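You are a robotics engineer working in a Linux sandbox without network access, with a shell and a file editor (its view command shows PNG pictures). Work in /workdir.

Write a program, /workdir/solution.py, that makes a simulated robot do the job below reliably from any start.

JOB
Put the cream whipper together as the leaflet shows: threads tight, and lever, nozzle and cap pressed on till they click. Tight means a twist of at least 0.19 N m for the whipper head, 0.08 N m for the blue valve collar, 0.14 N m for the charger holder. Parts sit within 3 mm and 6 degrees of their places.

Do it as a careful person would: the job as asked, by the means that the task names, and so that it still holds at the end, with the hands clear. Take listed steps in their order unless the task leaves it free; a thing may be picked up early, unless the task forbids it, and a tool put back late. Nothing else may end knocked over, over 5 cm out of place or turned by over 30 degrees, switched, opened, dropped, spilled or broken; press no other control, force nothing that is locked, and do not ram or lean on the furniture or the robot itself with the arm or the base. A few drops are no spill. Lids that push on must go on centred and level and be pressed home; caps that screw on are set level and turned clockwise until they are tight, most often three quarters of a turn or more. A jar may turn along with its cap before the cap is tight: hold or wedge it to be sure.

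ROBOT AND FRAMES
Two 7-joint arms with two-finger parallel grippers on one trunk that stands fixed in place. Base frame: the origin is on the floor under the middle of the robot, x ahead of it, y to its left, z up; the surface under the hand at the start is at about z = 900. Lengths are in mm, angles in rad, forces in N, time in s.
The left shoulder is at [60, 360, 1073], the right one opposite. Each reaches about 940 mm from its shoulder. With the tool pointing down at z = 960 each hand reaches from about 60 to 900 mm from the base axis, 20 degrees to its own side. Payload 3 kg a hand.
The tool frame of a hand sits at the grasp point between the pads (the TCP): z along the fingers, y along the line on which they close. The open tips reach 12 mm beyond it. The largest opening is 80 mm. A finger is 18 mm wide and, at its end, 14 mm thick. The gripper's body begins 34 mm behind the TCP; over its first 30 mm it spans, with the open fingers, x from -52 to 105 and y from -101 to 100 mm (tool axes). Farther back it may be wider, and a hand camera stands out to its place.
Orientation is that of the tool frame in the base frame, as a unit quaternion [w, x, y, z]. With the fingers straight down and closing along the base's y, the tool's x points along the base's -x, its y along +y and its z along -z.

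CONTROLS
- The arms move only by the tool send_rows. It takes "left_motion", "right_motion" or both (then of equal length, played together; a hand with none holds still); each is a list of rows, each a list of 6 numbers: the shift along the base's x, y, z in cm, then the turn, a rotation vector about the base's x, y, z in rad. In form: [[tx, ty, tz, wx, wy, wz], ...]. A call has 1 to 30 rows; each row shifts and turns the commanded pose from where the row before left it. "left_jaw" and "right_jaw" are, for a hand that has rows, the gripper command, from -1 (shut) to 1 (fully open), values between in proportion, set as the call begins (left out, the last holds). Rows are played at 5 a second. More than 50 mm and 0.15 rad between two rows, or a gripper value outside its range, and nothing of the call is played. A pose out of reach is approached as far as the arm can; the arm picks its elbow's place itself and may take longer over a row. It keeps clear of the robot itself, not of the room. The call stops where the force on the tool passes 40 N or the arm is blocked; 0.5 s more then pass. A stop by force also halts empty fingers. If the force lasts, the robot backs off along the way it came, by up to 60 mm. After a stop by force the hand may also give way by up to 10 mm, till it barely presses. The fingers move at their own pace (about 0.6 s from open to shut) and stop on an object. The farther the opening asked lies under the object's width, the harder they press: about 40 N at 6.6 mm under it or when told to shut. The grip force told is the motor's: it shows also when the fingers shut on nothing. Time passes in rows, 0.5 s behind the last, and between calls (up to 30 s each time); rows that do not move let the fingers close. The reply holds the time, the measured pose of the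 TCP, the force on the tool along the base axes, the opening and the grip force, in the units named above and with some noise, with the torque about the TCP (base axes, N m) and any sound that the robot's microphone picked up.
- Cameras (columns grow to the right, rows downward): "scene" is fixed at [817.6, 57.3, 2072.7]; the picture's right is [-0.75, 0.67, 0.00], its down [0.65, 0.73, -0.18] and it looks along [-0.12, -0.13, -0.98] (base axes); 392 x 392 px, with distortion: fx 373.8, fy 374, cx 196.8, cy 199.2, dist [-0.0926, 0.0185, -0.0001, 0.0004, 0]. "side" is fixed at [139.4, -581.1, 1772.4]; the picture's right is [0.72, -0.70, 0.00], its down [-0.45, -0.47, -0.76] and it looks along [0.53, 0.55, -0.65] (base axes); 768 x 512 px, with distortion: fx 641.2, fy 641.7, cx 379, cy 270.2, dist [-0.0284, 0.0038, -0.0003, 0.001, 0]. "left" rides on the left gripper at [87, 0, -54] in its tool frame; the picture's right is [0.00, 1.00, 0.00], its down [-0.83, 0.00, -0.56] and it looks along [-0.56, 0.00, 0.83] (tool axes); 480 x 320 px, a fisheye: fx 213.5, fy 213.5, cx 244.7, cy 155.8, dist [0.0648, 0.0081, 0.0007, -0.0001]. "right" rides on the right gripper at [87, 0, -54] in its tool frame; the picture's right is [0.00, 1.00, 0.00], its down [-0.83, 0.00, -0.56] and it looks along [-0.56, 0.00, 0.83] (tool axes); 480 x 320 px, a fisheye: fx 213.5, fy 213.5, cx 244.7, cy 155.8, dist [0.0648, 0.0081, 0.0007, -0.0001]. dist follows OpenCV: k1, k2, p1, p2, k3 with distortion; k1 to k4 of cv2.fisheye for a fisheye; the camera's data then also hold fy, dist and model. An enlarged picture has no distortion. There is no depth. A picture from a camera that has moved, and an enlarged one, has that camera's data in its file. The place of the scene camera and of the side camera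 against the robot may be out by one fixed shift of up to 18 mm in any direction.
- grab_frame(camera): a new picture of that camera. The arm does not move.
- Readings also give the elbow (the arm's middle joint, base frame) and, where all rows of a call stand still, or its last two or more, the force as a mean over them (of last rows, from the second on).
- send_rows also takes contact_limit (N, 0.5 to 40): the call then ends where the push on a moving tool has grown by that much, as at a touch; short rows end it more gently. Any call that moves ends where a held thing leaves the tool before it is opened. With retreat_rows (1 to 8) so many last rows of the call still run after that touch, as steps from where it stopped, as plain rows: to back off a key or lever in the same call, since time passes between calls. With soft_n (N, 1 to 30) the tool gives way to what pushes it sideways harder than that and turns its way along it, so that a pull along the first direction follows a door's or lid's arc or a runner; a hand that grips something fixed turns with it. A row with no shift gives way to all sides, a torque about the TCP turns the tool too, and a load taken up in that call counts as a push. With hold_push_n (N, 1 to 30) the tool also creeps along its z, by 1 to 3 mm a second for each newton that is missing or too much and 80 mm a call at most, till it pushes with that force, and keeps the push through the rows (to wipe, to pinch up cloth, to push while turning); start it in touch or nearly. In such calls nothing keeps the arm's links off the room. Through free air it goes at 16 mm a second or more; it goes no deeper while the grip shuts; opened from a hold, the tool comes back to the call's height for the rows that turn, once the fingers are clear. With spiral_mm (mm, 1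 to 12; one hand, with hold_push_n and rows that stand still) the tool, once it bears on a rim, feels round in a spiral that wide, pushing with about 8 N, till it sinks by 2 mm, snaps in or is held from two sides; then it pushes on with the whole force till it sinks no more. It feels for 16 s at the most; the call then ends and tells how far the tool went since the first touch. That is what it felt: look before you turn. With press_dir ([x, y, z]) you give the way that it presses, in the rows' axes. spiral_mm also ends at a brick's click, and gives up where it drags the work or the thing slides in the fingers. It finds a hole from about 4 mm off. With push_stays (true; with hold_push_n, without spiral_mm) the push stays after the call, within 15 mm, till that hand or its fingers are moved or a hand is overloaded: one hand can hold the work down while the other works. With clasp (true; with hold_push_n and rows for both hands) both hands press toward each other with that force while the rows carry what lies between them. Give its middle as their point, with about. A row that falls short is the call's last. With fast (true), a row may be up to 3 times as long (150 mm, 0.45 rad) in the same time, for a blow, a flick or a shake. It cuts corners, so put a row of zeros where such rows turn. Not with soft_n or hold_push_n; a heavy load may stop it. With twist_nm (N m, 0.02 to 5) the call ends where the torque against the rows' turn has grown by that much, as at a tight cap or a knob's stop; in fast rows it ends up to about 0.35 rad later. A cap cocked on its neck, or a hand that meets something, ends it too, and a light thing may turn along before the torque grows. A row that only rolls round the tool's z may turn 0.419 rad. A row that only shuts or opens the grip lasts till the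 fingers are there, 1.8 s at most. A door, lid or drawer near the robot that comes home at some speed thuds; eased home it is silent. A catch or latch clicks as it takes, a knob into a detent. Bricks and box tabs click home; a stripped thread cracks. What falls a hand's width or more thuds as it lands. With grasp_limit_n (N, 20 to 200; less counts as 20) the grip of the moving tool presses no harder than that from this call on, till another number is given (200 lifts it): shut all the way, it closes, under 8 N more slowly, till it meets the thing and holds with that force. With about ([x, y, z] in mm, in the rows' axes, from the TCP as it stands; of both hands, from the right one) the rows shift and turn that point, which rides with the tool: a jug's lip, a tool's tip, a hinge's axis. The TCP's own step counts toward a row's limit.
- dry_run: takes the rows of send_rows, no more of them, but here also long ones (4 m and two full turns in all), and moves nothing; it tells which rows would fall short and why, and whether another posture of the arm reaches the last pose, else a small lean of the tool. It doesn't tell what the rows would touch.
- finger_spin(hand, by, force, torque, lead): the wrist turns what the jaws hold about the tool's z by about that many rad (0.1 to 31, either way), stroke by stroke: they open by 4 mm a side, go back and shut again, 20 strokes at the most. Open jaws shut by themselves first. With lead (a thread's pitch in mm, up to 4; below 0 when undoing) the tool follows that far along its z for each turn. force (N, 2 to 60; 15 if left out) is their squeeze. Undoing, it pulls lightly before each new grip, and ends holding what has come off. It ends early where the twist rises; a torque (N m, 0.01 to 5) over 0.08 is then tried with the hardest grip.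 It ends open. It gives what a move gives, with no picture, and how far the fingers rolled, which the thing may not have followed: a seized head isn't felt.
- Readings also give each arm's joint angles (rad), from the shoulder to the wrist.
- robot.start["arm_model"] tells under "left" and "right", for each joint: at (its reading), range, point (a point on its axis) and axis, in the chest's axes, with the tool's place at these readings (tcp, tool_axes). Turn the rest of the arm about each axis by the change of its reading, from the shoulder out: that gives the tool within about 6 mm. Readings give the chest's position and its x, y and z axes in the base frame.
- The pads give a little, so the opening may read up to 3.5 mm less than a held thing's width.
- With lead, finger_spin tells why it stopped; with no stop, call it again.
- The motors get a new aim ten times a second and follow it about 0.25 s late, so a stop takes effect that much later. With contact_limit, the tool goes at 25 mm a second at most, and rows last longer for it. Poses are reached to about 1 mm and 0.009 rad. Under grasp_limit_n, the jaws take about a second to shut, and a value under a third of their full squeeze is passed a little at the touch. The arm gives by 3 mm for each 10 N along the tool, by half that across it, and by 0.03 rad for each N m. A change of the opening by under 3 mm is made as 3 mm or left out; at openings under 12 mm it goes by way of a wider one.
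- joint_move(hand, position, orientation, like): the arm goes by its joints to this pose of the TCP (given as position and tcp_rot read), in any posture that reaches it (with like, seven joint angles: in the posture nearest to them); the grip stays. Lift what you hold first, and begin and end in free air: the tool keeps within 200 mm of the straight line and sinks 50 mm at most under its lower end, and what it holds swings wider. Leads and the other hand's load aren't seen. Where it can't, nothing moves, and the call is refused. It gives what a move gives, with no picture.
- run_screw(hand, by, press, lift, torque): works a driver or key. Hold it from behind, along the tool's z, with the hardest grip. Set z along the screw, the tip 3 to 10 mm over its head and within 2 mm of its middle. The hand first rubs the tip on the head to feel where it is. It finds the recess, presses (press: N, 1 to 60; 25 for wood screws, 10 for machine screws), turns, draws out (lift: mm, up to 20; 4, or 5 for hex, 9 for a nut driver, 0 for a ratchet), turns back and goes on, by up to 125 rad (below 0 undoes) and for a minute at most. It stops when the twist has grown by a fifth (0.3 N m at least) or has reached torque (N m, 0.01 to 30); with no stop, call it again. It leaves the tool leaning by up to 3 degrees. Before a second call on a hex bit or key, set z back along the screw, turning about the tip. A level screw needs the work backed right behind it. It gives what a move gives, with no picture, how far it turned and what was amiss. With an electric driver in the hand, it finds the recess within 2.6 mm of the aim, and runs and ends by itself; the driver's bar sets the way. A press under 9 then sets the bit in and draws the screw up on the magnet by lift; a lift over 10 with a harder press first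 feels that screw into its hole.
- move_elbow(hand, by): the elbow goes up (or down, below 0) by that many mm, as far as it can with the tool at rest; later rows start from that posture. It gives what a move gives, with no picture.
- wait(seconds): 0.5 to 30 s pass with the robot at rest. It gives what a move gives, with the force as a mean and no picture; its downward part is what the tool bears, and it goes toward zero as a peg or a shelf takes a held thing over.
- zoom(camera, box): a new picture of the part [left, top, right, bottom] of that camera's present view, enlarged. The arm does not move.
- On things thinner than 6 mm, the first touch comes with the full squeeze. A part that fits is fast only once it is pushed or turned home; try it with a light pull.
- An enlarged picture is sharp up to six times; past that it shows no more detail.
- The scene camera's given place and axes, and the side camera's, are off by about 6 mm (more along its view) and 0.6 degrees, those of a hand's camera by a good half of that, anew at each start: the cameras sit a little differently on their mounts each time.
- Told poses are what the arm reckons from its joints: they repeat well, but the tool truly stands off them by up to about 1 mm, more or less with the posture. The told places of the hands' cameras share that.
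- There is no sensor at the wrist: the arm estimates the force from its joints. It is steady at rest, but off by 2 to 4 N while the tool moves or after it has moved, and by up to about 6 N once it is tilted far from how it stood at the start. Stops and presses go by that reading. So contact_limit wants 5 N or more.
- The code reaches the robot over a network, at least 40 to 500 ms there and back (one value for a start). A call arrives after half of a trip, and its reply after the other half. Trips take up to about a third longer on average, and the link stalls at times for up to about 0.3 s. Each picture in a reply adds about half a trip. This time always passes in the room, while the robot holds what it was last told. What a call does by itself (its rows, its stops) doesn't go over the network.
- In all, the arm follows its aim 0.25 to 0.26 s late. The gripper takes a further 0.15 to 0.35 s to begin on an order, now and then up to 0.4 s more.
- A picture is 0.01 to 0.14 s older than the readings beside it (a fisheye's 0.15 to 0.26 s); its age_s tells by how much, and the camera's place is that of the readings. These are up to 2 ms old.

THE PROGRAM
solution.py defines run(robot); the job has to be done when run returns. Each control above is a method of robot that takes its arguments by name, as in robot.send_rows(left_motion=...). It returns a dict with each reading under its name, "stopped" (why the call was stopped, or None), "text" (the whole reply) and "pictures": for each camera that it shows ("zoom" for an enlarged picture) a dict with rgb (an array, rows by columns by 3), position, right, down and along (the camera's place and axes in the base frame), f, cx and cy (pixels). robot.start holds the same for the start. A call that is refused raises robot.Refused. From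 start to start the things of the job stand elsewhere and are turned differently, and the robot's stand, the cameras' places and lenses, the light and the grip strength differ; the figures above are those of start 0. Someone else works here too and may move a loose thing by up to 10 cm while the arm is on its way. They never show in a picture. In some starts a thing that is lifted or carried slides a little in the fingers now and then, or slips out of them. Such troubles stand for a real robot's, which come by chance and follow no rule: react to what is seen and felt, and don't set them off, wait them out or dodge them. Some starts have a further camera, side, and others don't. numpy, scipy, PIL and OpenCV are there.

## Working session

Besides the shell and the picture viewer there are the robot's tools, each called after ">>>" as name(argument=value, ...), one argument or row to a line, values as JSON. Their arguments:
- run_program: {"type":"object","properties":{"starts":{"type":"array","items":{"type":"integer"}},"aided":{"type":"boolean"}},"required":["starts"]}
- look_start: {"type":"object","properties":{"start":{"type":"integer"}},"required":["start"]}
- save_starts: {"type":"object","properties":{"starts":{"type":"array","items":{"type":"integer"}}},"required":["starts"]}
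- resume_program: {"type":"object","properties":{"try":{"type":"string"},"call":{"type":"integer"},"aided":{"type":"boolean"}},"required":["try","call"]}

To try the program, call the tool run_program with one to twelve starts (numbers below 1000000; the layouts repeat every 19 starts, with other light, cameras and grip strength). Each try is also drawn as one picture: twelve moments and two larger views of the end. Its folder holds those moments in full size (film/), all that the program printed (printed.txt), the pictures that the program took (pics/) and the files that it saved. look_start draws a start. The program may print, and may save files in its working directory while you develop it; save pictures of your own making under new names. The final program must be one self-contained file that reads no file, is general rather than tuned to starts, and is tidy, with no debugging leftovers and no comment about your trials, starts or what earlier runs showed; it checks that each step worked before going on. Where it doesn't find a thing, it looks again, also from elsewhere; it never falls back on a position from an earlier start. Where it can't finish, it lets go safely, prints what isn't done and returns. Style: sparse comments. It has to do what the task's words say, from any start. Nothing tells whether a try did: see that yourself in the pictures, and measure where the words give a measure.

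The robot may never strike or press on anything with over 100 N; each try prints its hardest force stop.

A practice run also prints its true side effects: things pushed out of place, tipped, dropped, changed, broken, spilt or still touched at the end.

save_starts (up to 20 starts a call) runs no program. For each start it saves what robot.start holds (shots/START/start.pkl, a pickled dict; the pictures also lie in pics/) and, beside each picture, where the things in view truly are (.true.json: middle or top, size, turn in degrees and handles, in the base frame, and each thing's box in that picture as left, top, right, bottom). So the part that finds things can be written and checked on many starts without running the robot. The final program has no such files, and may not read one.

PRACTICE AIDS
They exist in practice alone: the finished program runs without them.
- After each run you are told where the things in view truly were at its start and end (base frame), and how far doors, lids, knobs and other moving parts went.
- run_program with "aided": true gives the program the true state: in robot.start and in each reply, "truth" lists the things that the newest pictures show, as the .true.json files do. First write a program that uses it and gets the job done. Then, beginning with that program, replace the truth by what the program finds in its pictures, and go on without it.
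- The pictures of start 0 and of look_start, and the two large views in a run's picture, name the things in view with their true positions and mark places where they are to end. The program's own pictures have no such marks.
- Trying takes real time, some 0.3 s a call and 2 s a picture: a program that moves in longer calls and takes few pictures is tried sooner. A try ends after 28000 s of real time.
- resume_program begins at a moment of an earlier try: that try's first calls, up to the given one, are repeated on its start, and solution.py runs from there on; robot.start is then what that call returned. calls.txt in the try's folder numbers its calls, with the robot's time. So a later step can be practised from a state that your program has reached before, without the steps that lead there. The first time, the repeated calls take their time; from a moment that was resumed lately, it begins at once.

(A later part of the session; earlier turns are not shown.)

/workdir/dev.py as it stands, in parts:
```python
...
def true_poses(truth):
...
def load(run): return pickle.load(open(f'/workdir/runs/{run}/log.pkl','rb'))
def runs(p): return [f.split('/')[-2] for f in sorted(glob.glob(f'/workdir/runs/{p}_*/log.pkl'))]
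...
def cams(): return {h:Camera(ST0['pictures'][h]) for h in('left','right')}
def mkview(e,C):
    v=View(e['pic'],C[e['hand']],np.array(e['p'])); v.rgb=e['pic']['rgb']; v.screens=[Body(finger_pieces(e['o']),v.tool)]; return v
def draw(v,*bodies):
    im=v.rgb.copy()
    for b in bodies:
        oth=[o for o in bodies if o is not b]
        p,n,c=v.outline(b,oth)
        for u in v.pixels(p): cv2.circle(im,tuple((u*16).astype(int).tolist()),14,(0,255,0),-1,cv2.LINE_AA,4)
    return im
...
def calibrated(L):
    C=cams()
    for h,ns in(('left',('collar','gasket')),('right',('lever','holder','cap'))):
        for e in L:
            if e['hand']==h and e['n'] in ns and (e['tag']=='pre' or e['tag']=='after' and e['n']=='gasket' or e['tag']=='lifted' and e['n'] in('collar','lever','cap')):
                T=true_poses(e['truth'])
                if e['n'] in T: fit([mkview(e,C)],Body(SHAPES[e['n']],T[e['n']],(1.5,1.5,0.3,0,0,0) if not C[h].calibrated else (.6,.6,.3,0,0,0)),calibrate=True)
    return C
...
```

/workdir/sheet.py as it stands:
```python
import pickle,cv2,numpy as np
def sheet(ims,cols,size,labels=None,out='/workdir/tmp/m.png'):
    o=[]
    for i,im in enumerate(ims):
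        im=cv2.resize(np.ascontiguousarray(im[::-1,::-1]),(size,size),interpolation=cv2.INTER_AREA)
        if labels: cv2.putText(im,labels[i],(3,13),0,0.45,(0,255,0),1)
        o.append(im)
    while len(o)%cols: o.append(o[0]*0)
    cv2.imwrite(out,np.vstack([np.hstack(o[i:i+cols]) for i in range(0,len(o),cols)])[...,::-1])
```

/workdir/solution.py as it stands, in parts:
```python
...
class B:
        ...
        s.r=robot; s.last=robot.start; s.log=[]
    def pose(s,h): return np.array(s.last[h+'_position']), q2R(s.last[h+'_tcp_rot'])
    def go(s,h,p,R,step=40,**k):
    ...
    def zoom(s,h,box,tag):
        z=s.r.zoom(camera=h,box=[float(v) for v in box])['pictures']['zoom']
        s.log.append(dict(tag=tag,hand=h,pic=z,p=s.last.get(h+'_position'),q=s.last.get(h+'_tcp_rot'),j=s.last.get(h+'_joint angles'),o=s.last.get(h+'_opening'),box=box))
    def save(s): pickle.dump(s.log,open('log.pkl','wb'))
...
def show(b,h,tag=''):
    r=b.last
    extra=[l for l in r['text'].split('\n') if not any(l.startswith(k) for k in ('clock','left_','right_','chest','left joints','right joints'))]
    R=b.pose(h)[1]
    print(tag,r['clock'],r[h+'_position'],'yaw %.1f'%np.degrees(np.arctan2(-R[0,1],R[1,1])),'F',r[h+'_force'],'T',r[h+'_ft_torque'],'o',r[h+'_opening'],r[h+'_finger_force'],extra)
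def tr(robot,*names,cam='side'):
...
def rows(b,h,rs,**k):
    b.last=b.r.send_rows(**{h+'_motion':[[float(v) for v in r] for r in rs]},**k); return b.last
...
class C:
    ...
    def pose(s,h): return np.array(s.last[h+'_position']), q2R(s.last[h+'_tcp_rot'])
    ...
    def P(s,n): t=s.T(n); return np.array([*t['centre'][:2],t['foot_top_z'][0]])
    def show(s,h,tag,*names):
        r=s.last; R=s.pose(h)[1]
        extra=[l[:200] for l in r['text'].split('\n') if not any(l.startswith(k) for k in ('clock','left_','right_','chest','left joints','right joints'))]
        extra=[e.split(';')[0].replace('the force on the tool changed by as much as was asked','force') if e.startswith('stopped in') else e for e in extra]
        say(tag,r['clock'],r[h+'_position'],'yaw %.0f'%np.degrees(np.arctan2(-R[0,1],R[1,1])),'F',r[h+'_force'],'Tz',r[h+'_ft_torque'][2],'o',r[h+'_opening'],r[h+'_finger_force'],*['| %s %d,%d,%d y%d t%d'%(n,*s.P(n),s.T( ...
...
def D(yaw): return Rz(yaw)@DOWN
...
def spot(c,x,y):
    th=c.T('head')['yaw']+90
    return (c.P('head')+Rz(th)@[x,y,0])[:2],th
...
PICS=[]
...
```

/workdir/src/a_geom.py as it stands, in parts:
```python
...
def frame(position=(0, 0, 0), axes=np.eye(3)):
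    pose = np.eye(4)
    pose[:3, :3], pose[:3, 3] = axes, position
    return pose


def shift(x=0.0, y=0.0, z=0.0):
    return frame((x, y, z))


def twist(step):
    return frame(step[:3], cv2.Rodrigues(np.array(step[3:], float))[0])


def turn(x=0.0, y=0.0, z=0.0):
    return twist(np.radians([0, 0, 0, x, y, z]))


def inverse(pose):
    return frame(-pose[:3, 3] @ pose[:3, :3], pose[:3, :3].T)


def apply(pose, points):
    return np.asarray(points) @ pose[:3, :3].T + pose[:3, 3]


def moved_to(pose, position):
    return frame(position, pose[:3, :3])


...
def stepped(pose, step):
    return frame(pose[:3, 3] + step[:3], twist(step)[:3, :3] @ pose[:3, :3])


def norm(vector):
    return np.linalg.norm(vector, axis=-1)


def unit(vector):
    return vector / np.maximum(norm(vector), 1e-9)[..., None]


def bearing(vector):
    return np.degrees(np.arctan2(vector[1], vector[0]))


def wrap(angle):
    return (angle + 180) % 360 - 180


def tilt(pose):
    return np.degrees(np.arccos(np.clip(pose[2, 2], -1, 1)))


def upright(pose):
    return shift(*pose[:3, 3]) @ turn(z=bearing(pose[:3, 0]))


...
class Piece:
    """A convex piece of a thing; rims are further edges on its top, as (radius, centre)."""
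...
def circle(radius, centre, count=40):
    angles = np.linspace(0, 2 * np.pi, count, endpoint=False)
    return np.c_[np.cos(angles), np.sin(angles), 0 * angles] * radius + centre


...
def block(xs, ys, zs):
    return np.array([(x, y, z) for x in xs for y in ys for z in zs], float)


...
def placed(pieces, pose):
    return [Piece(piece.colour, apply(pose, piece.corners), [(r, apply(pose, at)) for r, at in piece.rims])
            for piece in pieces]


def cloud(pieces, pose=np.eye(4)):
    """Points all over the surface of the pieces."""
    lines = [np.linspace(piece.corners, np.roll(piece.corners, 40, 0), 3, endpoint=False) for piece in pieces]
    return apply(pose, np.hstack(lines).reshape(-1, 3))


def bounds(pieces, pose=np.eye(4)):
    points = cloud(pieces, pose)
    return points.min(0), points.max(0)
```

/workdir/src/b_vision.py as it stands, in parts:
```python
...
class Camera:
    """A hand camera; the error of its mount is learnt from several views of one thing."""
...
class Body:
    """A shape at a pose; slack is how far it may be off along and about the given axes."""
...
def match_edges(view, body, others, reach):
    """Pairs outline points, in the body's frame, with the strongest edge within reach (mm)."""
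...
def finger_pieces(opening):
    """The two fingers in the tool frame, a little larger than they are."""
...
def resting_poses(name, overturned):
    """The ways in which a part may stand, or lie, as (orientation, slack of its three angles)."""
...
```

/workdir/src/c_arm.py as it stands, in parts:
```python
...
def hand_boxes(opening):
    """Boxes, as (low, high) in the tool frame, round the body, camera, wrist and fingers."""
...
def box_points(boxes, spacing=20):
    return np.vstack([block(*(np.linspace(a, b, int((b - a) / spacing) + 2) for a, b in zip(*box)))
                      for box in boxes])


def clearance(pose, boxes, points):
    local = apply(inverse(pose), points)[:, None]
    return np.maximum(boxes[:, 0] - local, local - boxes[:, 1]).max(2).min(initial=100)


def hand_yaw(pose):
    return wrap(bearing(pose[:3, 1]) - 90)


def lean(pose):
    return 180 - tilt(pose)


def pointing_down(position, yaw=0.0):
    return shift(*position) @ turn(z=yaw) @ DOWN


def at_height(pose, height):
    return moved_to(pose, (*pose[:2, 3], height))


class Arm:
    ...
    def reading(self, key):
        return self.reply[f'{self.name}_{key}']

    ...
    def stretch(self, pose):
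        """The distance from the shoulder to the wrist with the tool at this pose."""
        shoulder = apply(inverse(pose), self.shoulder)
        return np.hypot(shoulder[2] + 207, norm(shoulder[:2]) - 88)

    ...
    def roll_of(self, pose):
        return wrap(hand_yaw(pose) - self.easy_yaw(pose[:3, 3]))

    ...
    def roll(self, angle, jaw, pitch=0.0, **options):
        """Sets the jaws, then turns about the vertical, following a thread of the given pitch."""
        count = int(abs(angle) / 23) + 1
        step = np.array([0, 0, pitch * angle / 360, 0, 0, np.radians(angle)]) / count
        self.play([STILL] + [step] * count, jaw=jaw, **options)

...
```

```bash
cd /workdir && df -h . | tail -1 && du -sh runs && nproc && cat > build.sh <<'E'
#!/bin/bash
# ./build.sh [dev]
cd /workdir; cat src/*.py > solution.py
[ "$1" = dev ] && cat hook.py >> solution.py
[ -n "$2" ] && cat $2 >> solution.py
python -m py_compile solution.py && wc -l solution.py
E
chmod +x build.sh
cat > hook.py <<'E'

# ---------------- dev hook
import pickle, sys, traceback, time
np.set_printoptions(precision=1, suppress=True, linewidth=200)
LOG = open('log.txt', 'w'); PICS = []; S = dict(truth=None, clock=0, job=None)
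def say(*a): print('%6.1f' % S['clock'], *a, file=LOG, flush=True)
_print = print
def print(*a, **k):
    _print(*a, **k)
    if 'file' not in k: say('PRINT', *a)
def T(n):
    return next((t for t in S['truth'] or [] if t['name'].endswith(n)), None)
def err(n, pose):
    t = T(n)
    if t is None: return 'at %s y%.0f t%.0f' % (pose[:3, 3], bearing(pose[:3, 0]), tilt(pose))
    lo, hi = bounds(SHAPES[n], pose); c = apply(pose, np.mean(bounds(SHAPES[n]), 0))
    s = 'err %s' % np.r_[c[:2] - t['centre'][:2], lo[2] - t['foot_top_z'][0]]
    if n in KEYED: s += ' dyaw %.1f' % wrap(bearing(pose[:3, 0]) - t['yaw'] - 90)
    if t['tilt'] > 1 or tilt(pose) > 1.5: s += ' tilt %.0f/true %.0f' % (tilt(pose), t['tilt'])
    return s
def tru(n):
    t = T(n)
    return '' if t is None else '| %s %d,%d,%d y%d t%d' % (n, *t['centre'][:2], t['foot_top_z'][0], t['yaw'] + 90, t['tilt'])
class Proxy:
    def __init__(s, r): s.r = r; s.start = r.start; s.Refused = r.Refused; S['truth'] = r.start.get('truth')
    def __getattr__(s, k):
        def call(**a):
            r = getattr(s.r, k)(**a); S['clock'] = r.get('clock', S['clock'])
            if r.get('truth'): S['truth'] = list({t['name']: t for t in (S['truth'] or []) + r['truth']}.values())
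            st = [f.name for f in traceback.extract_stack() if f.name in vars(Job) or f.name in vars(Arm)]
            if k == 'zoom':
                arm = S['job'].arms[a['camera'] == 'right']; p = dict(r['pictures']['zoom']); p['rgb'] = cv2.imencode('.png', p['rgb'])[1]
                w = S['job'].whipper
                PICS.append(dict(tag=st, n=cur(), hand=arm.name, pic=p, p=arm.reading('position'), o=arm.reading('opening'), box=a['box'], truth=S['truth'], clock=S['clock'],
                                 error=arm.camera.error, weight=arm.camera.weight, held=arm.held, whipper=w and w.pose, done=list(S['job'].done), loose={n: b.pose for n, b in S['job'].loose.items()}))
            elif k == 'send_rows':
                h = 'left' if 'left_motion' in a else 'right'
                ex = [l[:110] for l in r['text'].split('\n') if not l.startswith(('clock', 'left_', 'right_', 'chest', 'left joints', 'right joints', 'stops so far')) and 'as much as was asked' not in l]
                if ex or 'press' in st or (r['stopped'] and 'probe' not in st):
                    say('   ', '/'.join(st[-3:-1]), np.array(r[h + '_position']), 'F', np.array(r[h + '_force']), 'o', r[h + '_opening'], r[h + '_finger_force'], tru(cur()), *ex)
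            return r
        return call
def cur(): return next((n for n in PARTS if n not in S['job'].done), 'cap')
def after(cls, name, f):
    g = getattr(cls, name)
    def wrapped(s, *a, **k):
        r = g(s, *a, **k); f(s, r, *a, **k); return r
    setattr(cls, name, wrapped)
def werr(j): return err('head', j.seat('head')) if 'head' in j.done else err('bottle', j.whipper.pose)
after(Job, '__init__', lambda j, r, *a: S.update(job=j))
SEEN = {}
def _scan(j, r, arm, spot, names, *a, **k):
    say('scan', arm.name, np.array(spot[:2]))
    for n, b in j.loose.items():
        if SEEN.get(n) is not b: SEEN[n] = b; say('  found', n, 'q%.2f' % b.quality, err(n, b.pose))
after(Job, 'scan', _scan)
after(Job, 'inspect', lambda j, r, arm, **k: say('inspect', arm.name, 'q%.2f' % j.whipper.quality, werr(j), 'cam', arm.camera.error * np.repeat([1, 57.3], 3)))
after(Job, 'read_head', lambda j, r: say('read_head q%.2f' % j.whipper.quality, werr(j), tru('head')))
after(Job, 'on_seat', lambda j, r, n, v: say('on_seat', n, 'q%.2f' % r.quality, err(n, r.pose)))
after(Job, 'plan_pick', lambda j, r, n: say('PLAN', n, j.worker.name, 'yaw %.0f lean %.0f' % (hand_yaw(r), lean(r)), 'bottle', j.whipper.pose[:2, 3], tru('bottle')))
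after(Job, 'close_on', lambda j, r, n, t: (SEEN.update({n: j.loose[n]}), say('gripped', n, 'q%.2f' % j.loose[n].quality, err(n, j.worker.pose @ j.worker.held), 'o', j.worker.reading('opening'), j.worker.reading('finger_force'))))
after(Job, 'bring', lambda j, r, n: say('hover', n, 'yaw %.0f' % hand_yaw(r), 'q%.2f' % S['q'], 'whipper', werr(j), 'held q%.2f' % S['hq'], j.worker.held[:3, 3], err(n, j.worker.pose @ j.worker.held)))
after(Job, 'lower', lambda j, r, n, home: say('lower', n, r, 'off', j.worker.pose[:3, 3] - home[:3, 3], tru(n)))
after(Job, 'probe', lambda j, r, n: say('probe', n, '%.1f' % r, tru(n), tru('bottle')))
_grip = Arm.grip
def grip(s, *a, **k):
    t = s.reading('ft_torque')[2]; f = s.reading('finger_force'); _grip(s, *a, **k)
    if sys._getframe(1).f_code.co_name in ('screw', 'tighten'): say('   twist %.2f F %.0f' % (t - s.reading('ft_torque')[2], f), tru(cur()), tru('bottle'))
Arm.grip = grip
_put = Job.put_back
def put_back(j): say('trouble', j.worker.pose[:3, 3], tru(cur())); _put(j); say('cleared', tru(cur()))
Job.put_back = put_back
_fit, _pih = fit, pose_in_hand
def fit(*a, **k): b = _fit(*a, **k); S['q'] = b.quality; return b
def pose_in_hand(v, n, held, *a):
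    r = _pih(v, n, held, *a); S['hq'] = r[1]
    if r[0] is not held: say('   SLID', held[:3, 3], '->', r[0][:3, 3], 'q%.2f' % r[1], err(n, v.tool @ r[0]))
    return r
_run = run
def run(robot):
    try: _run(Proxy(robot))
    except BaseException: say(traceback.format_exc()); _print(traceback.format_exc()[-300:])
    say('END', *[tru(n) for n in SHAPES]); pickle.dump(PICS, open('log.pkl', 'wb'))
E
cat > mock.py <<'E'
"""dev: kinematic mock with flat rendering. python mock.py START [drop_prob seed]"""
import sys,os,pickle,json,numpy as np,cv2
start=int(sys.argv[1]); PD=float(sys.argv[2]) if len(sys.argv)>2 else 0; rng=np.random.default_rng(start)
os.makedirs(f'/workdir/tmp/m{start}',exist_ok=True); os.chdir(f'/workdir/tmp/m{start}'); cv2.setNumThreads(1)
exec(compile(open('/workdir/solution.py').read(),'/workdir/solution.py','exec'))
COL=dict(steel=(120,120,125),red=(200,40,35),black=(25,25,28),brass=(190,150,40),blue=(60,130,200),white=(235,235,235),wood=(190,155,110),finger=(30,30,30))
class Mock:
    class Refused(Exception): pass
    def __init__(s):
        s.start=pickle.load(open(f'/workdir/shots/{start%19}/start.pkl','rb'))
        b={4:(710,-160),5:(710,-160),13:(710,-160),14:(710,-160),10:(710,-10),8:(660,-160),18:(660,-110),0:(660,40),2:(660,-10),12:(660,-10),16:(660,-10)}.get(start%19,(660,-60)); s.b=np.array(b)
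        rel=dict(bottle=(0,0),gasket=(-60,150),valve=(-60,270),head=(70,155),collar=(70,280),lever=(-40,-140),charger=(85,-150),holder=(85,-240),nozzle=(-45,-240),cap=(15,-320))
        s.P={n:shift(*(s.b+r),964) for n,r in rel.items()}; s.cups={n:s.P[n] for n in CUPS}; s.on=['bottle']; s.snapped=set(); s.turned={n:0 for n in THREADS}
        s.T={h:pointing_down(s.start[h+'_position']) for h in('left','right')}; s.o=dict(left=80,right=80); s.g=dict(left=None,right=None); s.pen=dict(left=0,right=0); s.tz=dict(left=0,right=0)
        s.e={h:rng.normal(0,1,6)*[2,2,4,.005,.005,.005] for h in s.T}; s.t=0; s.cam=Camera(s.start['pictures']['left']); s.start['truth']=s.truth(); s.warned=set(); s.roll={}
        s.A={h:Arm(s,h) for h in s.T}
    def truth(s): return [dict(name=n,centre=apply(p,np.mean(bounds(SHAPES[n]),0)),yaw=bearing(p[:3,0])-90,tilt=tilt(p),foot_top_z=[b[2] for b in bounds(SHAPES[n],p)]) for n,p in s.P.items()]
    def reply(s,stop=None,text=''):
        r=dict(stopped=stop,text='clock'+text,clock=s.t,truth=s.truth())
        for h,T in s.T.items():
            x,y,z,w=Rotation.from_matrix(T[:3,:3]).as_quat()
            r.update({h+'_position':list(T[:3,3]),h+'_tcp_rot':[w,x,y,z],h+'_force':[0,0,s.pen[h]*3.3],h+'_ft_torque':[0,0,s.tz[h]],h+'_opening':round(s.o[h],1),h+'_finger_force':30 if s.g[h] or s.o[h]==0 else 0})
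        return r
    def warn(s,*a):
        if a[:3] not in s.warned: s.warned.add(a[:3]); print('WARN',*a,[f.name for f in traceback.extract_stack() if f.name in vars(Job)][-2:])
    def seat(s,n): return (s.P['head']@shift(z=-123) if 'head' in s.on else s.P['bottle'])@shift(*PARTS[n].seat)
    def land(s,n):
        c=s.P[n][:2,3]
        for i in range(99):
            R=turn(z=rng.uniform(0,360))@(turn(x=90) if n not in('gasket','head','lever') and rng.random()<.7 else np.eye(4)); xy=c+rng.normal(0,30+i,2)
            on=(abs(xy-s.b-[25,0])<[155,390]).all(); lo,hi=bounds(SHAPES[n],R); s.P[n]=shift(*(xy-(lo+hi)[:2]/2),(964 if on else 900)-lo[2])@R; pts=cloud(SHAPES[n],s.P[n])
            if all(norm(pts[:,:2]-p[:2,3]).min()>32 for m,p in s.P.items() if m!=n) and all(clearance(T,hand_boxes(60),pts)>0 for T in s.T.values()) and (on or pts[:,0].max()<s.b[0]-130): break
        print('landed',n,s.P[n][:3,3],'tilt',tilt(s.P[n]),'dir %.0f'%bearing(s.P[n][:3,2]),'bottle',s.P['bottle'][:2,3])
    def jaw(s,h,w):
        T=s.T[h]; n=s.g[h]
        if n and w>(PARTS[n].width if n in PARTS else 60):
            s.g[h]=None; s.tz[h]=0; s.pen[h]=0
            if n not in s.on and norm(s.P[n][:2,3]-s.seat(n)[:2,3])<3 and s.P[n][2,3]>1000: s.on.append(n); s.P[n]=moved_to(upright(s.P[n]),s.seat(n)[:3,3]+UP*(0 if n in s.snapped else PARTS[n].rest))
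        if not s.g[h]:
            old=s.o[h]; s.o[h]=w
            for n,p in s.P.items():
                l=apply(inverse(T),np.vstack([np.linspace(q.corners,np.roll(q.corners,40 if len(q.corners)>40 else 4,0),20).reshape(-1,3) for q in placed(SHAPES[n],p)])); l=l[(abs(l[:,0])<9)&(l[:,2]<11)&(l[:,2]>-10)&(abs(l[:,1])<old/2)]
                if len(l) and np.ptp(l[:,1])>w:
                    s.g[h]=n; s.o[h]=27 if n=='gasket' else np.ptp(l[:,1])-1; d=shift(*-T[:3,1]*(l[:,1].max()+l[:,1].min())/2)
                    for m in (s.on if n=='bottle' else [] if n in s.on else [n]): s.P[m]=d@s.P[m]
                    break
    def send_rows(s,contact_limit=None,spiral_mm=None,**k):
        h='left' if 'left_motion' in k else 'right'; rows=np.array(k[h+'_motion'])*[10,10,10,1,1,1]; assert 1<=len(rows)<=30; s.t+=.8+.2*len(rows); text=''
        for r in rows: assert norm(r[:3])<=50 and norm(r[3:])<=(.419 if norm(r[:3])<1 and norm(r[3:5])==0 and lean(s.T[h])<1 else .15),r
        if h+'_jaw' in k: s.jaw(h,k[h+'_jaw']*40+40)
        n=s.g[h]
        if spiral_mm: rows=[np.r_[s.seat(n)[:2,3]-s.P[n][:2,3],0,0,0,0],np.array([0,0,-20,0,0,0])]; contact_limit=9; print('spiral',n,rows[0][:2])
        for r0 in rows:
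          m=int(norm(r0[:3])/(.3 if contact_limit else 15))+1
          for r in [r0/m]*m:
            T=stepped(s.T[h],r); D=T@inverse(s.T[h]); hit=False
            if s.pen[h]>0 and norm(r[:2])==0: hit=True
            elif n and n!='bottle' and norm(r[3:])<.01 and r[2]<0:
                p=D@s.P[n]; d=norm(p[:2,3]-s.seat(n)[:2,3])
                hit=d<20 and p[2,3]>1000 and p[2,3]<s.seat(n)[2,3]+(5 if n=='gasket' else PARTS[n].rest if d<1.2 else PARTS[n].entered+3) or bounds(SHAPES[n],p)[0][2]<963.5<bounds(SHAPES[n],s.P[n])[0][2]
            elif not n and r[2]<0 and s.o[h]<23 and len(s.on)>1:
                m_=s.on[-1]; hit=norm(T[:2,3]-s.P[m_][:2,3])<9 and T[2,3]-12<bounds(SHAPES[m_],s.P[m_])[1][2]
            if hit:
                if contact_limit: return s.reply('the force on the tool changed by as much as was asked')
                s.pen[h]=max(0,s.pen[h]-r[2]); m_=n or s.on[-1]
                if s.pen[h]>5 and m_ in PUSH_FITS and m_ not in s.snapped: s.snapped.add(m_); text='\nheard: snap'; s.P[m_]=at_height(s.P[m_],s.seat(m_)[2,3])
                continue
            s.T[h]=T; s.pen[h]=0
            if n=='bottle' or n=='head' and n in s.on and 'bottle' not in s.g.values():
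                for m_ in s.on: s.P[m_]=D@s.P[m_]
            elif n in s.on and n in THREADS:
                a=min(-np.degrees(r[5]),THREADS[n].turns*360-s.turned[n]); s.turned[n]+=a; s.P[n]=s.P[n]@turn(z=-a)@shift(z=-a/360/THREADS[n].turns*PARTS[n].rest); s.tz[h]=.25*(s.turned[n]>=THREADS[n].turns*360)
            elif n:
                s.P[n]=D@s.P[n]
                if rng.random()<PD*norm(r[:3])/500: s.g[h]=None; s.o[h]=27*(n=='gasket'); s.land(n); return s.reply('the held thing left the tool')
            A=s.A[h]
            if A.stretch(T)>716: s.warn('reach',h,cur(),T[:3,3])
            if lean(T)<70 and abs(A.roll_of(T))>162: s.warn('roll',h,cur(),A.roll_of(T))
            if not contact_limit:
                B=hand_boxes(s.o[h]); o='left' if h=='right' else 'right'; oth=apply(s.T[o],box_points(hand_boxes(s.o[o])))
                if clearance(T,B,oth)<0: s.warn('hands',h,cur(),T[:3,3])
                for m_,p in s.P.items():
                    if m_!=n and norm(p[:3,3]-T[:3,3])<260 and clearance(T,B,cloud(SHAPES[m_],p)[::2])<-.5: s.warn('hit',m_,cur(),T[:3,3])
        return s.reply(None,text)
    def joint_move(s,hand,position,orientation,like): s.t+=4; s.T[hand]=frame(position,Rotation.from_quat([*orientation[1:],orientation[0]]).as_matrix()); return s.reply()
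    def wait(s,seconds): s.t+=seconds; return s.reply()
    def zoom(s,camera,box):
        s.t+=.5; told=s.T[camera]@MOUNT; C=told@twist(s.e[camera]); L=s.cam.lens; assert box[0]>=-1e-6 and box[1]>=-1e-6 and box[2]<=480.01 and box[3]<=320.01
        def ray(u):
            d=(np.array(u)-(L['cx'],L['cy']))/L['f']; th=norm(d)
            for i in range(9): th=norm(d)/(1+.0648*th**2+.0081*th**4)
            return unit(d)*np.tan(min(th,1.3))
        c=np.reshape(box,(2,2)).mean(0); R=np.array([ray(u) for u in((box[0],c[1]),(box[2],c[1]),(c[0],box[1]),(c[0],box[3]))]); f=480/np.ptp(R,axis=0).max(); cc=240-f*(R.min(0)+R.max(0))/2
        im=np.full((480,480,3),40,np.uint8)
        items=[q for n,p in s.P.items() for q in placed(SHAPES[n],p)]+[q for h in s.T for q in placed(finger_pieces(s.o[h]+1),s.T[h]@shift(z=-1))]
        items.sort(key=lambda q:q.corners[:,2].max()+(30 if q.colour=='black' and np.ptp(q.corners[:,2])>60 else 0)-(15 if q.colour=='steel' and 1100<q.corners[:,2].max()<1103 else 0))
        tiles=[Piece('wood',block((x,x+31),(y,y+39),(963,964))) for x in s.b[0]-130+31*np.arange(10) for y in s.b[1]-390+39*np.arange(20)] if not hasattr(s,'tiles') else s.tiles; s.tiles=tiles
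        for q in tiles+items:
            l=apply(inverse(C),q.corners)
            if l[:,2].min()<8: continue
            u=l[:,:2]/l[:,2:]*f+cc; cv2.fillConvexPoly(im,cv2.convexHull((u*16).astype(np.int32)),COL[q.colour],cv2.LINE_8,4)
            for r,at in q.rims: l=apply(inverse(C),circle(r,at)); cv2.fillConvexPoly(im,((l[:,:2]/l[:,2:]*f+cc)*16).astype(np.int32),(200,200,200) if r>20 else (70,70,70),cv2.LINE_8,4)
        return dict(pictures=dict(zoom=dict(rgb=im,f=f,cx=cc[0],cy=cc[1],position=told[:3,3],right=told[:3,0],down=told[:3,1],along=told[:3,2])),truth=s.truth())
run(Mock())
E
./build.sh dev && export OMP_NUM_THREADS=1 OPENBLAS_NUM_THREADS=1 && time python mock.py 0 | tail -30; cat tmp/m0/log.txt | head -60
```

```text
/dev/vda        252G  2.5G   79G   4% /
1.1G	runs
2
1286 solution.py
gasket: in place (+0.2 mm)
WARN hit head head [ 584.4   19.9 1115. ] ['fasten', 'screw']
head: its top is +8 mm from its place
head: its top is +8 mm from its place
head: its top is +8 mm from its place
head: its top is +8 mm from its place
head: its top is +8 mm from its place
head: its top is +8 mm from its place
head: its top is +8 mm from its place
head: its top is +8 mm from its place
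Not fitted: head, valve, collar, lever, charger, holder, nozzle, cap.
   1.8 scan left [680.3 270.4]
   1.8   found gasket q1.00 err [-0.5 -0.2  0. ]
   1.8   found collar q1.00 err [0.5 1.1 0. ]
   1.8   found head q0.95 err [0.3 0.1 0. ] dyaw 0.0
   1.8   found valve q1.00 err [-0.6  0.6  0. ]
  10.2 scan right [682.3  38. ]
  10.2   found lever q0.99 err [-2.6  0.2  0. ] dyaw 0.3
  10.2   found holder q1.00 err [-5.1  2.6  0. ]
  10.2   found bottle q0.86 err [-3.4 -1.7  0. ]
  10.2   found nozzle q1.00 err [-2.5  2.2  0. ]
  10.2   found charger q0.95 err [-5.6  1.5  0. ]
  15.8 scan right [ 684.4 -194.3]
  15.8   found cap q1.00 err [-3.7 -0.3  0. ]
  28.5 inspect right q0.88 err [-0.  0. -0.] cam [ 2.3  2.2 -2.  -0.3 -0.1 -0.1]
  46.6 PLAN gasket left yaw 0 lean 0 bottle [584.3  19.9] | bottle 584,19,964 y0 t0
  55.1 inspect left q0.87 err [-0.  0.  0.] cam [ 0.  -0.1  3.3  0.1 -0.1 -0. ]
  65.1 gripped gasket q1.00 err [-0. -0. -0.] o 27 30
  70.3 hover gasket yaw 0 q0.84 whipper err [ 0.  0. -0.] held q0.68 [ 0. -0. 15.] err [-0. -0. -0.]
  77.9     lower/go [ 584.3   19.9 1114.2] F [0. 0. 0.] o 27 30 | gasket 584,19,1099 y0 t0
  77.9 lower gasket True off [ 0.  -0.   5.2] | gasket 584,19,1099 y0 t0
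  88.3 probe gasket 0.2 | gasket 584,19,1094 y0 t0 | bottle 584,19,964 y0 t0
  88.3 PRINT gasket: in place (+0.2 mm)
  95.8 inspect left q0.72 err [-0.  0. -0.] cam [ 0.  -0.2  3.1  0.1 -0.1 -0. ]
  95.8 PLAN head left yaw 0 lean 0 bottle [584.3  19.9] | bottle 584,19,964 y0 t0
 106.6 gripped head q0.99 err [-0.1  0.  -0. ] dyaw 0.2 o 57.4 30
 112.2 hover head yaw -0 q0.57 whipper err [ 0.1  0.  -0. ] held q0.88 [-0. -0. 21.] err [-0.1  0.  -0. ] dyaw 0.2
 120.4     lower/go [ 584.4   19.9 1116.2] F [0. 0. 0.] o 57.4 30 | head 584,19,1095 y0 t0
 120.4 lower head True off [0.  0.  8.2] | head 584,19,1095 y0 t0
 165.0 PRINT WARN hit head head [ 584.4   19.9 1115. ] ['fasten', 'screw']
 167.4    twist 0.00 F 30 | head 584,19,1095 y179 t0 | bottle 584,19,964 y0 t0
 171.2    twist 0.00 F 30 | head 584,19,1095 y179 t0 | bottle 584,19,964 y0 t0
 175.0    twist 0.00 F 30 | head 584,19,1095 y179 t0 | bottle 584,19,964 y0 t0
 178.8    twist 0.00 F 30 | head 584,19,1095 y179 t0 | bottle 584,19,964 y0 t0
 191.2 probe head 8.4 | head 584,19,1095 y179 t0 | bottle 584,19,964 y0 t0
 191.2 PRINT head: its top is +8 mm from its place
 191.2 trouble [ 584.4   19.9 1164.5] | head 584,19,1095 y179 t0
 193.8 cleared | head 584,19,1095 y179 t0
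 195.6 scan left [584.4  19.9]
 204.6 inspect left q0.30 err [ 0.1  0.  -0. ] cam [ 0.  -0.2  3.1  0.1 -0.1 -0. ]
 204.6 on_seat head q0.99 err [ 0.   0.  -0.2] dyaw 0.1
 214.3 gripped head q0.99 err [-0.1  0.  -0.2] dyaw 0.1 o 57.4 30
 261.3    twist 0.00 F 30 | head 584,19,1095 y179 t0 | bottle 584,19,964 y0 t0
 265.1    twist 0.00 F 30 | head 584,19,1095 y179 t0 | bottle 584,19,964 y0 t0
 268.9    twist 0.00 F 30 | head 584,19,1095 y179 t0 | bottle 584,19,964 y0 t0
 272.7    twist 0.00 F 30 | head 584,19,1095 y179 t0 | bottle 584,19,964 y0 t0
 285.1 probe head 8.4 | head 584,19,1095 y179 t0 | bottle 584,19,964 y0 t0
 285.1 PRINT head: its top is +8 mm from its place
 285.1 trouble [ 584.4   19.9 1164.5] | head 584,19,1095 y179 t0
 287.7 cleared | head 584,19,1095 y179 t0
 289.5 scan left [584.4  19.9]
 298.5 inspect left q0.30 err [ 0.1  0.  -0. ] cam [ 0.  -0.2  3.1  0.1 -0.1 -0. ]
 298.5 on_seat head q0.99 err [ 0.   0.  -0.2] dyaw 0.1
 308.2 gripped head q0.99 err [-0.1  0.  -0.2] dyaw 0.1 o 57.4 30
 355.2    twist 0.00 F 30 | head 584,19,1095 y179 t0 | bottle 584,19,964 y0 t0
 359.0    twist 0.00 F 30 | head 584,19,1095 y179 t0 | bottle 584,19,964 y0 t0
 362.8    twist 0.00 F 30 | head 584,19,1095 y179 t0 | bottle 584,19,964 y0 t0
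 366.6    twist 0.00 F 30 | head 584,19,1095 y179 t0 | bottle 584,19,964 y0 t0
 379.0 probe head 8.4 | head 584,19,1095 y179 t0 | bottle 584,19,964 y0 t0
 379.0 PRINT head: its top is +8 mm from its place
 379.0 trouble [ 584.4   19.9 1164.5] | head 584,19,1095 y179 t0
real	0m53.888s
user	0m51.727s
sys	0m1.368s
```

```bash
cd /workdir && export PYTHONPATH=.:$PYTHONPATH OMP_NUM_THREADS=1 OPENBLAS_NUM_THREADS=1 && python - <<'E'
s=open('mock.py').read()
s=s.replace("s.on.append(n); s.P[n]=moved_to(upright(s.P[n]),s.seat(n)[:3,3]+UP*(0 if n in s.snapped else PARTS[n].rest))","s.P[n]=moved_to(upright(s.P[n]),s.seat(n)[:3,3]+UP*(0 if n in s.snapped else PARTS[n].rest)); s.on.append(n)")
open('mock.py','w').write(s)
E
cat > tmp/b.py <<'E'
from dev import *
for r in runs('011')+runs('012'):
    L=load(r); C=calibrated(L); E=[e for e in L if e['tag']=='after' and e['n']=='head']
    if len(E)<2: continue
    T=true_poses(E[0]['truth']); V=[mkview(e,C) for e in E]
    if T['head'][2,3]>1089: continue
    P=SHAPES['bottle']+placed(SHAPES['head'],shift(z=123)); o=[]
    for spin,ang in resting_poses('head',False):
        b=fit(V,Body(P,shift(*T['bottle'][:3,3])@turn(z=20)@spin,(1.5,1.5,0,*ang)))
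        hp=b.pose@shift(z=123)
        q=np.mean([[match_edges(v,Body([p],hp),[Body([x for x in SHAPES['head'] if x is not p],hp)],1.0).quality for v in V] for p in SHAPES['head'][1:]],1)
        o.append((round(b.quality,2),round(wrap(bearing(b.pose[:,0])-bearing(T['head'][:,0]))),*q.round(2).tolist()))
    print(r,*[[float(x) for x in t] for t in sorted(o)[::-1][:3]])
E
sed -i '/^def placed/d' dev.py
(python mock.py 4 | tail -30) & python tmp/b.py; wait
```

```text
012_start0 [0.71, -1.0, 0.6, 0.69, 0.45] [0.69, -1.0, 0.59, 0.69, 0.44] [0.51, 175.0, 0.32, 0.22, 0.18]
012_start11 [0.45, 0.0, 0.56, 0.58, 0.37] [0.44, 0.0, 0.57, 0.58, 0.37] [0.32, 179.0, 0.32, 0.18, 0.0]
012_start15 [0.62, 0.0, 0.58, 0.72, 0.49] [0.61, 0.0, 0.58, 0.71, 0.49] [0.44, 66.0, 0.14, 0.23, 0.2]
012_start2 [0.7, 0.0, 0.63, 0.7, 0.58] [0.7, 0.0, 0.63, 0.7, 0.58] [0.5, 176.0, 0.31, 0.25, 0.11]
012_start20 [0.41, 0.0, 0.57, 0.57, 0.49] [0.4, 0.0, 0.58, 0.56, 0.51] [0.3, 174.0, 0.2, 0.17, 0.11]
012_start22 [0.43, 1.0, 0.45, 0.6, 0.56] [0.42, 1.0, 0.44, 0.6, 0.58] [0.34, 116.0, 0.14, 0.26, 0.23]
012_start6 [0.3, 0.0, 0.32, 0.35, 0.35] [0.3, 0.0, 0.3, 0.38, 0.36] [0.26, 176.0, 0.3, 0.18, 0.0]
012_start7 [0.29, -179.0, 0.41, 0.23, 0.04] [0.24, 113.0, 0.1, 0.18, 0.13] [0.24, 71.0, 0.18, 0.2, 0.29]
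gasket: in place (+0.2 mm)
WARN hands left head [ 624.   -36.  1114.3] ['fasten', 'screw']
WARN hit head head [ 624.  -36. 1115.] ['fasten', 'screw']
head: screwed on, twist 0.00 N m (+0.2 mm)
valve: in place (+0.2 mm)
WARN hit collar collar [ 627.8  -36.2 1143. ] ['fasten', 'screw']
collar: screwed on, twist 0.00 N m (+0.2 mm)
lever: clicked on (+0.2 mm)
charger: in place (+0.2 mm)
WARN hit holder holder [ 620.4  -51.2 1175. ] ['fasten', 'screw']
holder: screwed on, twist 0.00 N m (+0.2 mm)
nozzle: clicked on (+0.2 mm)
cap: clicked on (+0.2 mm)
The whipper is assembled.
```

```bash
cd /workdir && export PYTHONPATH=.:$PYTHONPATH OMP_NUM_THREADS=1 OPENBLAS_NUM_THREADS=1 && cat sheet.py && cat > tmp/b.py <<'E'
from dev import *
ims=[]
for r in ['012_start6','012_start7','012_start20']:
    L=load(r); C=calibrated(L); E=[e for e in L if e['tag']=='after' and e['n']=='head']
    T=true_poses(E[0]['truth']); V=[mkview(e,C) for e in E]; print(C['left'].error*np.repeat([1,57],3))
    P=SHAPES['bottle']+placed(SHAPES['head'],shift(z=123))
    b=fit(V,Body(P,T['head']@shift(z=-123),(1.5,1.5,0,0,0,4))); print(b.quality)
    ims+=[draw(v,b) for v in V]
    C=cams(); V=[mkview(e,C) for e in E]; b=fit(V,Body(P,T['head']@shift(z=-123),(3,3,0,0,0,4)),calibrate=True); print(b.quality,C['left'].error*np.repeat([1,57],3))
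cv2.imwrite('tmp/m.png',np.vstack([np.hstack(ims[0::2]),np.hstack(ims[1::2])])[...,::-1])
E
python tmp/b.py
```

```text
import pickle,cv2,numpy as np
def sheet(ims,cols,size,labels=None,out='/workdir/tmp/m.png'):
    o=[]
    for i,im in enumerate(ims):
        im=cv2.resize(np.ascontiguousarray(im[::-1,::-1]),(size,size),interpolation=cv2.INTER_AREA)
        if labels: cv2.putText(im,labels[i],(3,13),0,0.45,(0,255,0),1)
        o.append(im)
    while len(o)%cols: o.append(o[0]*0)
    cv2.imwrite(out,np.vstack([np.hstack(o[i:i+cols]) for i in range(0,len(o),cols)])[...,::-1])
[ 0.22 -0.87  4.12 -0.24 -0.22 -0.15]
0.30113784472188326
0.8074062197239636 [ 0.15 -1.64  3.54 -0.25 -0.17 -0.13]
[ 0.7  -3.22 -0.41 -0.16 -0.03 -0.04]
0.22132846729891575
0.6535719495774442 [ 1.72 -3.29 -0.32 -0.27 -0.2  -0.18]
[ 0.87 -1.88 -1.71 -0.09  0.19  0.1 ]
0.38719224371596433
0.7123566532193109 [ 1.09 -1.7  -2.15 -0.11  0.24  0.13]
```

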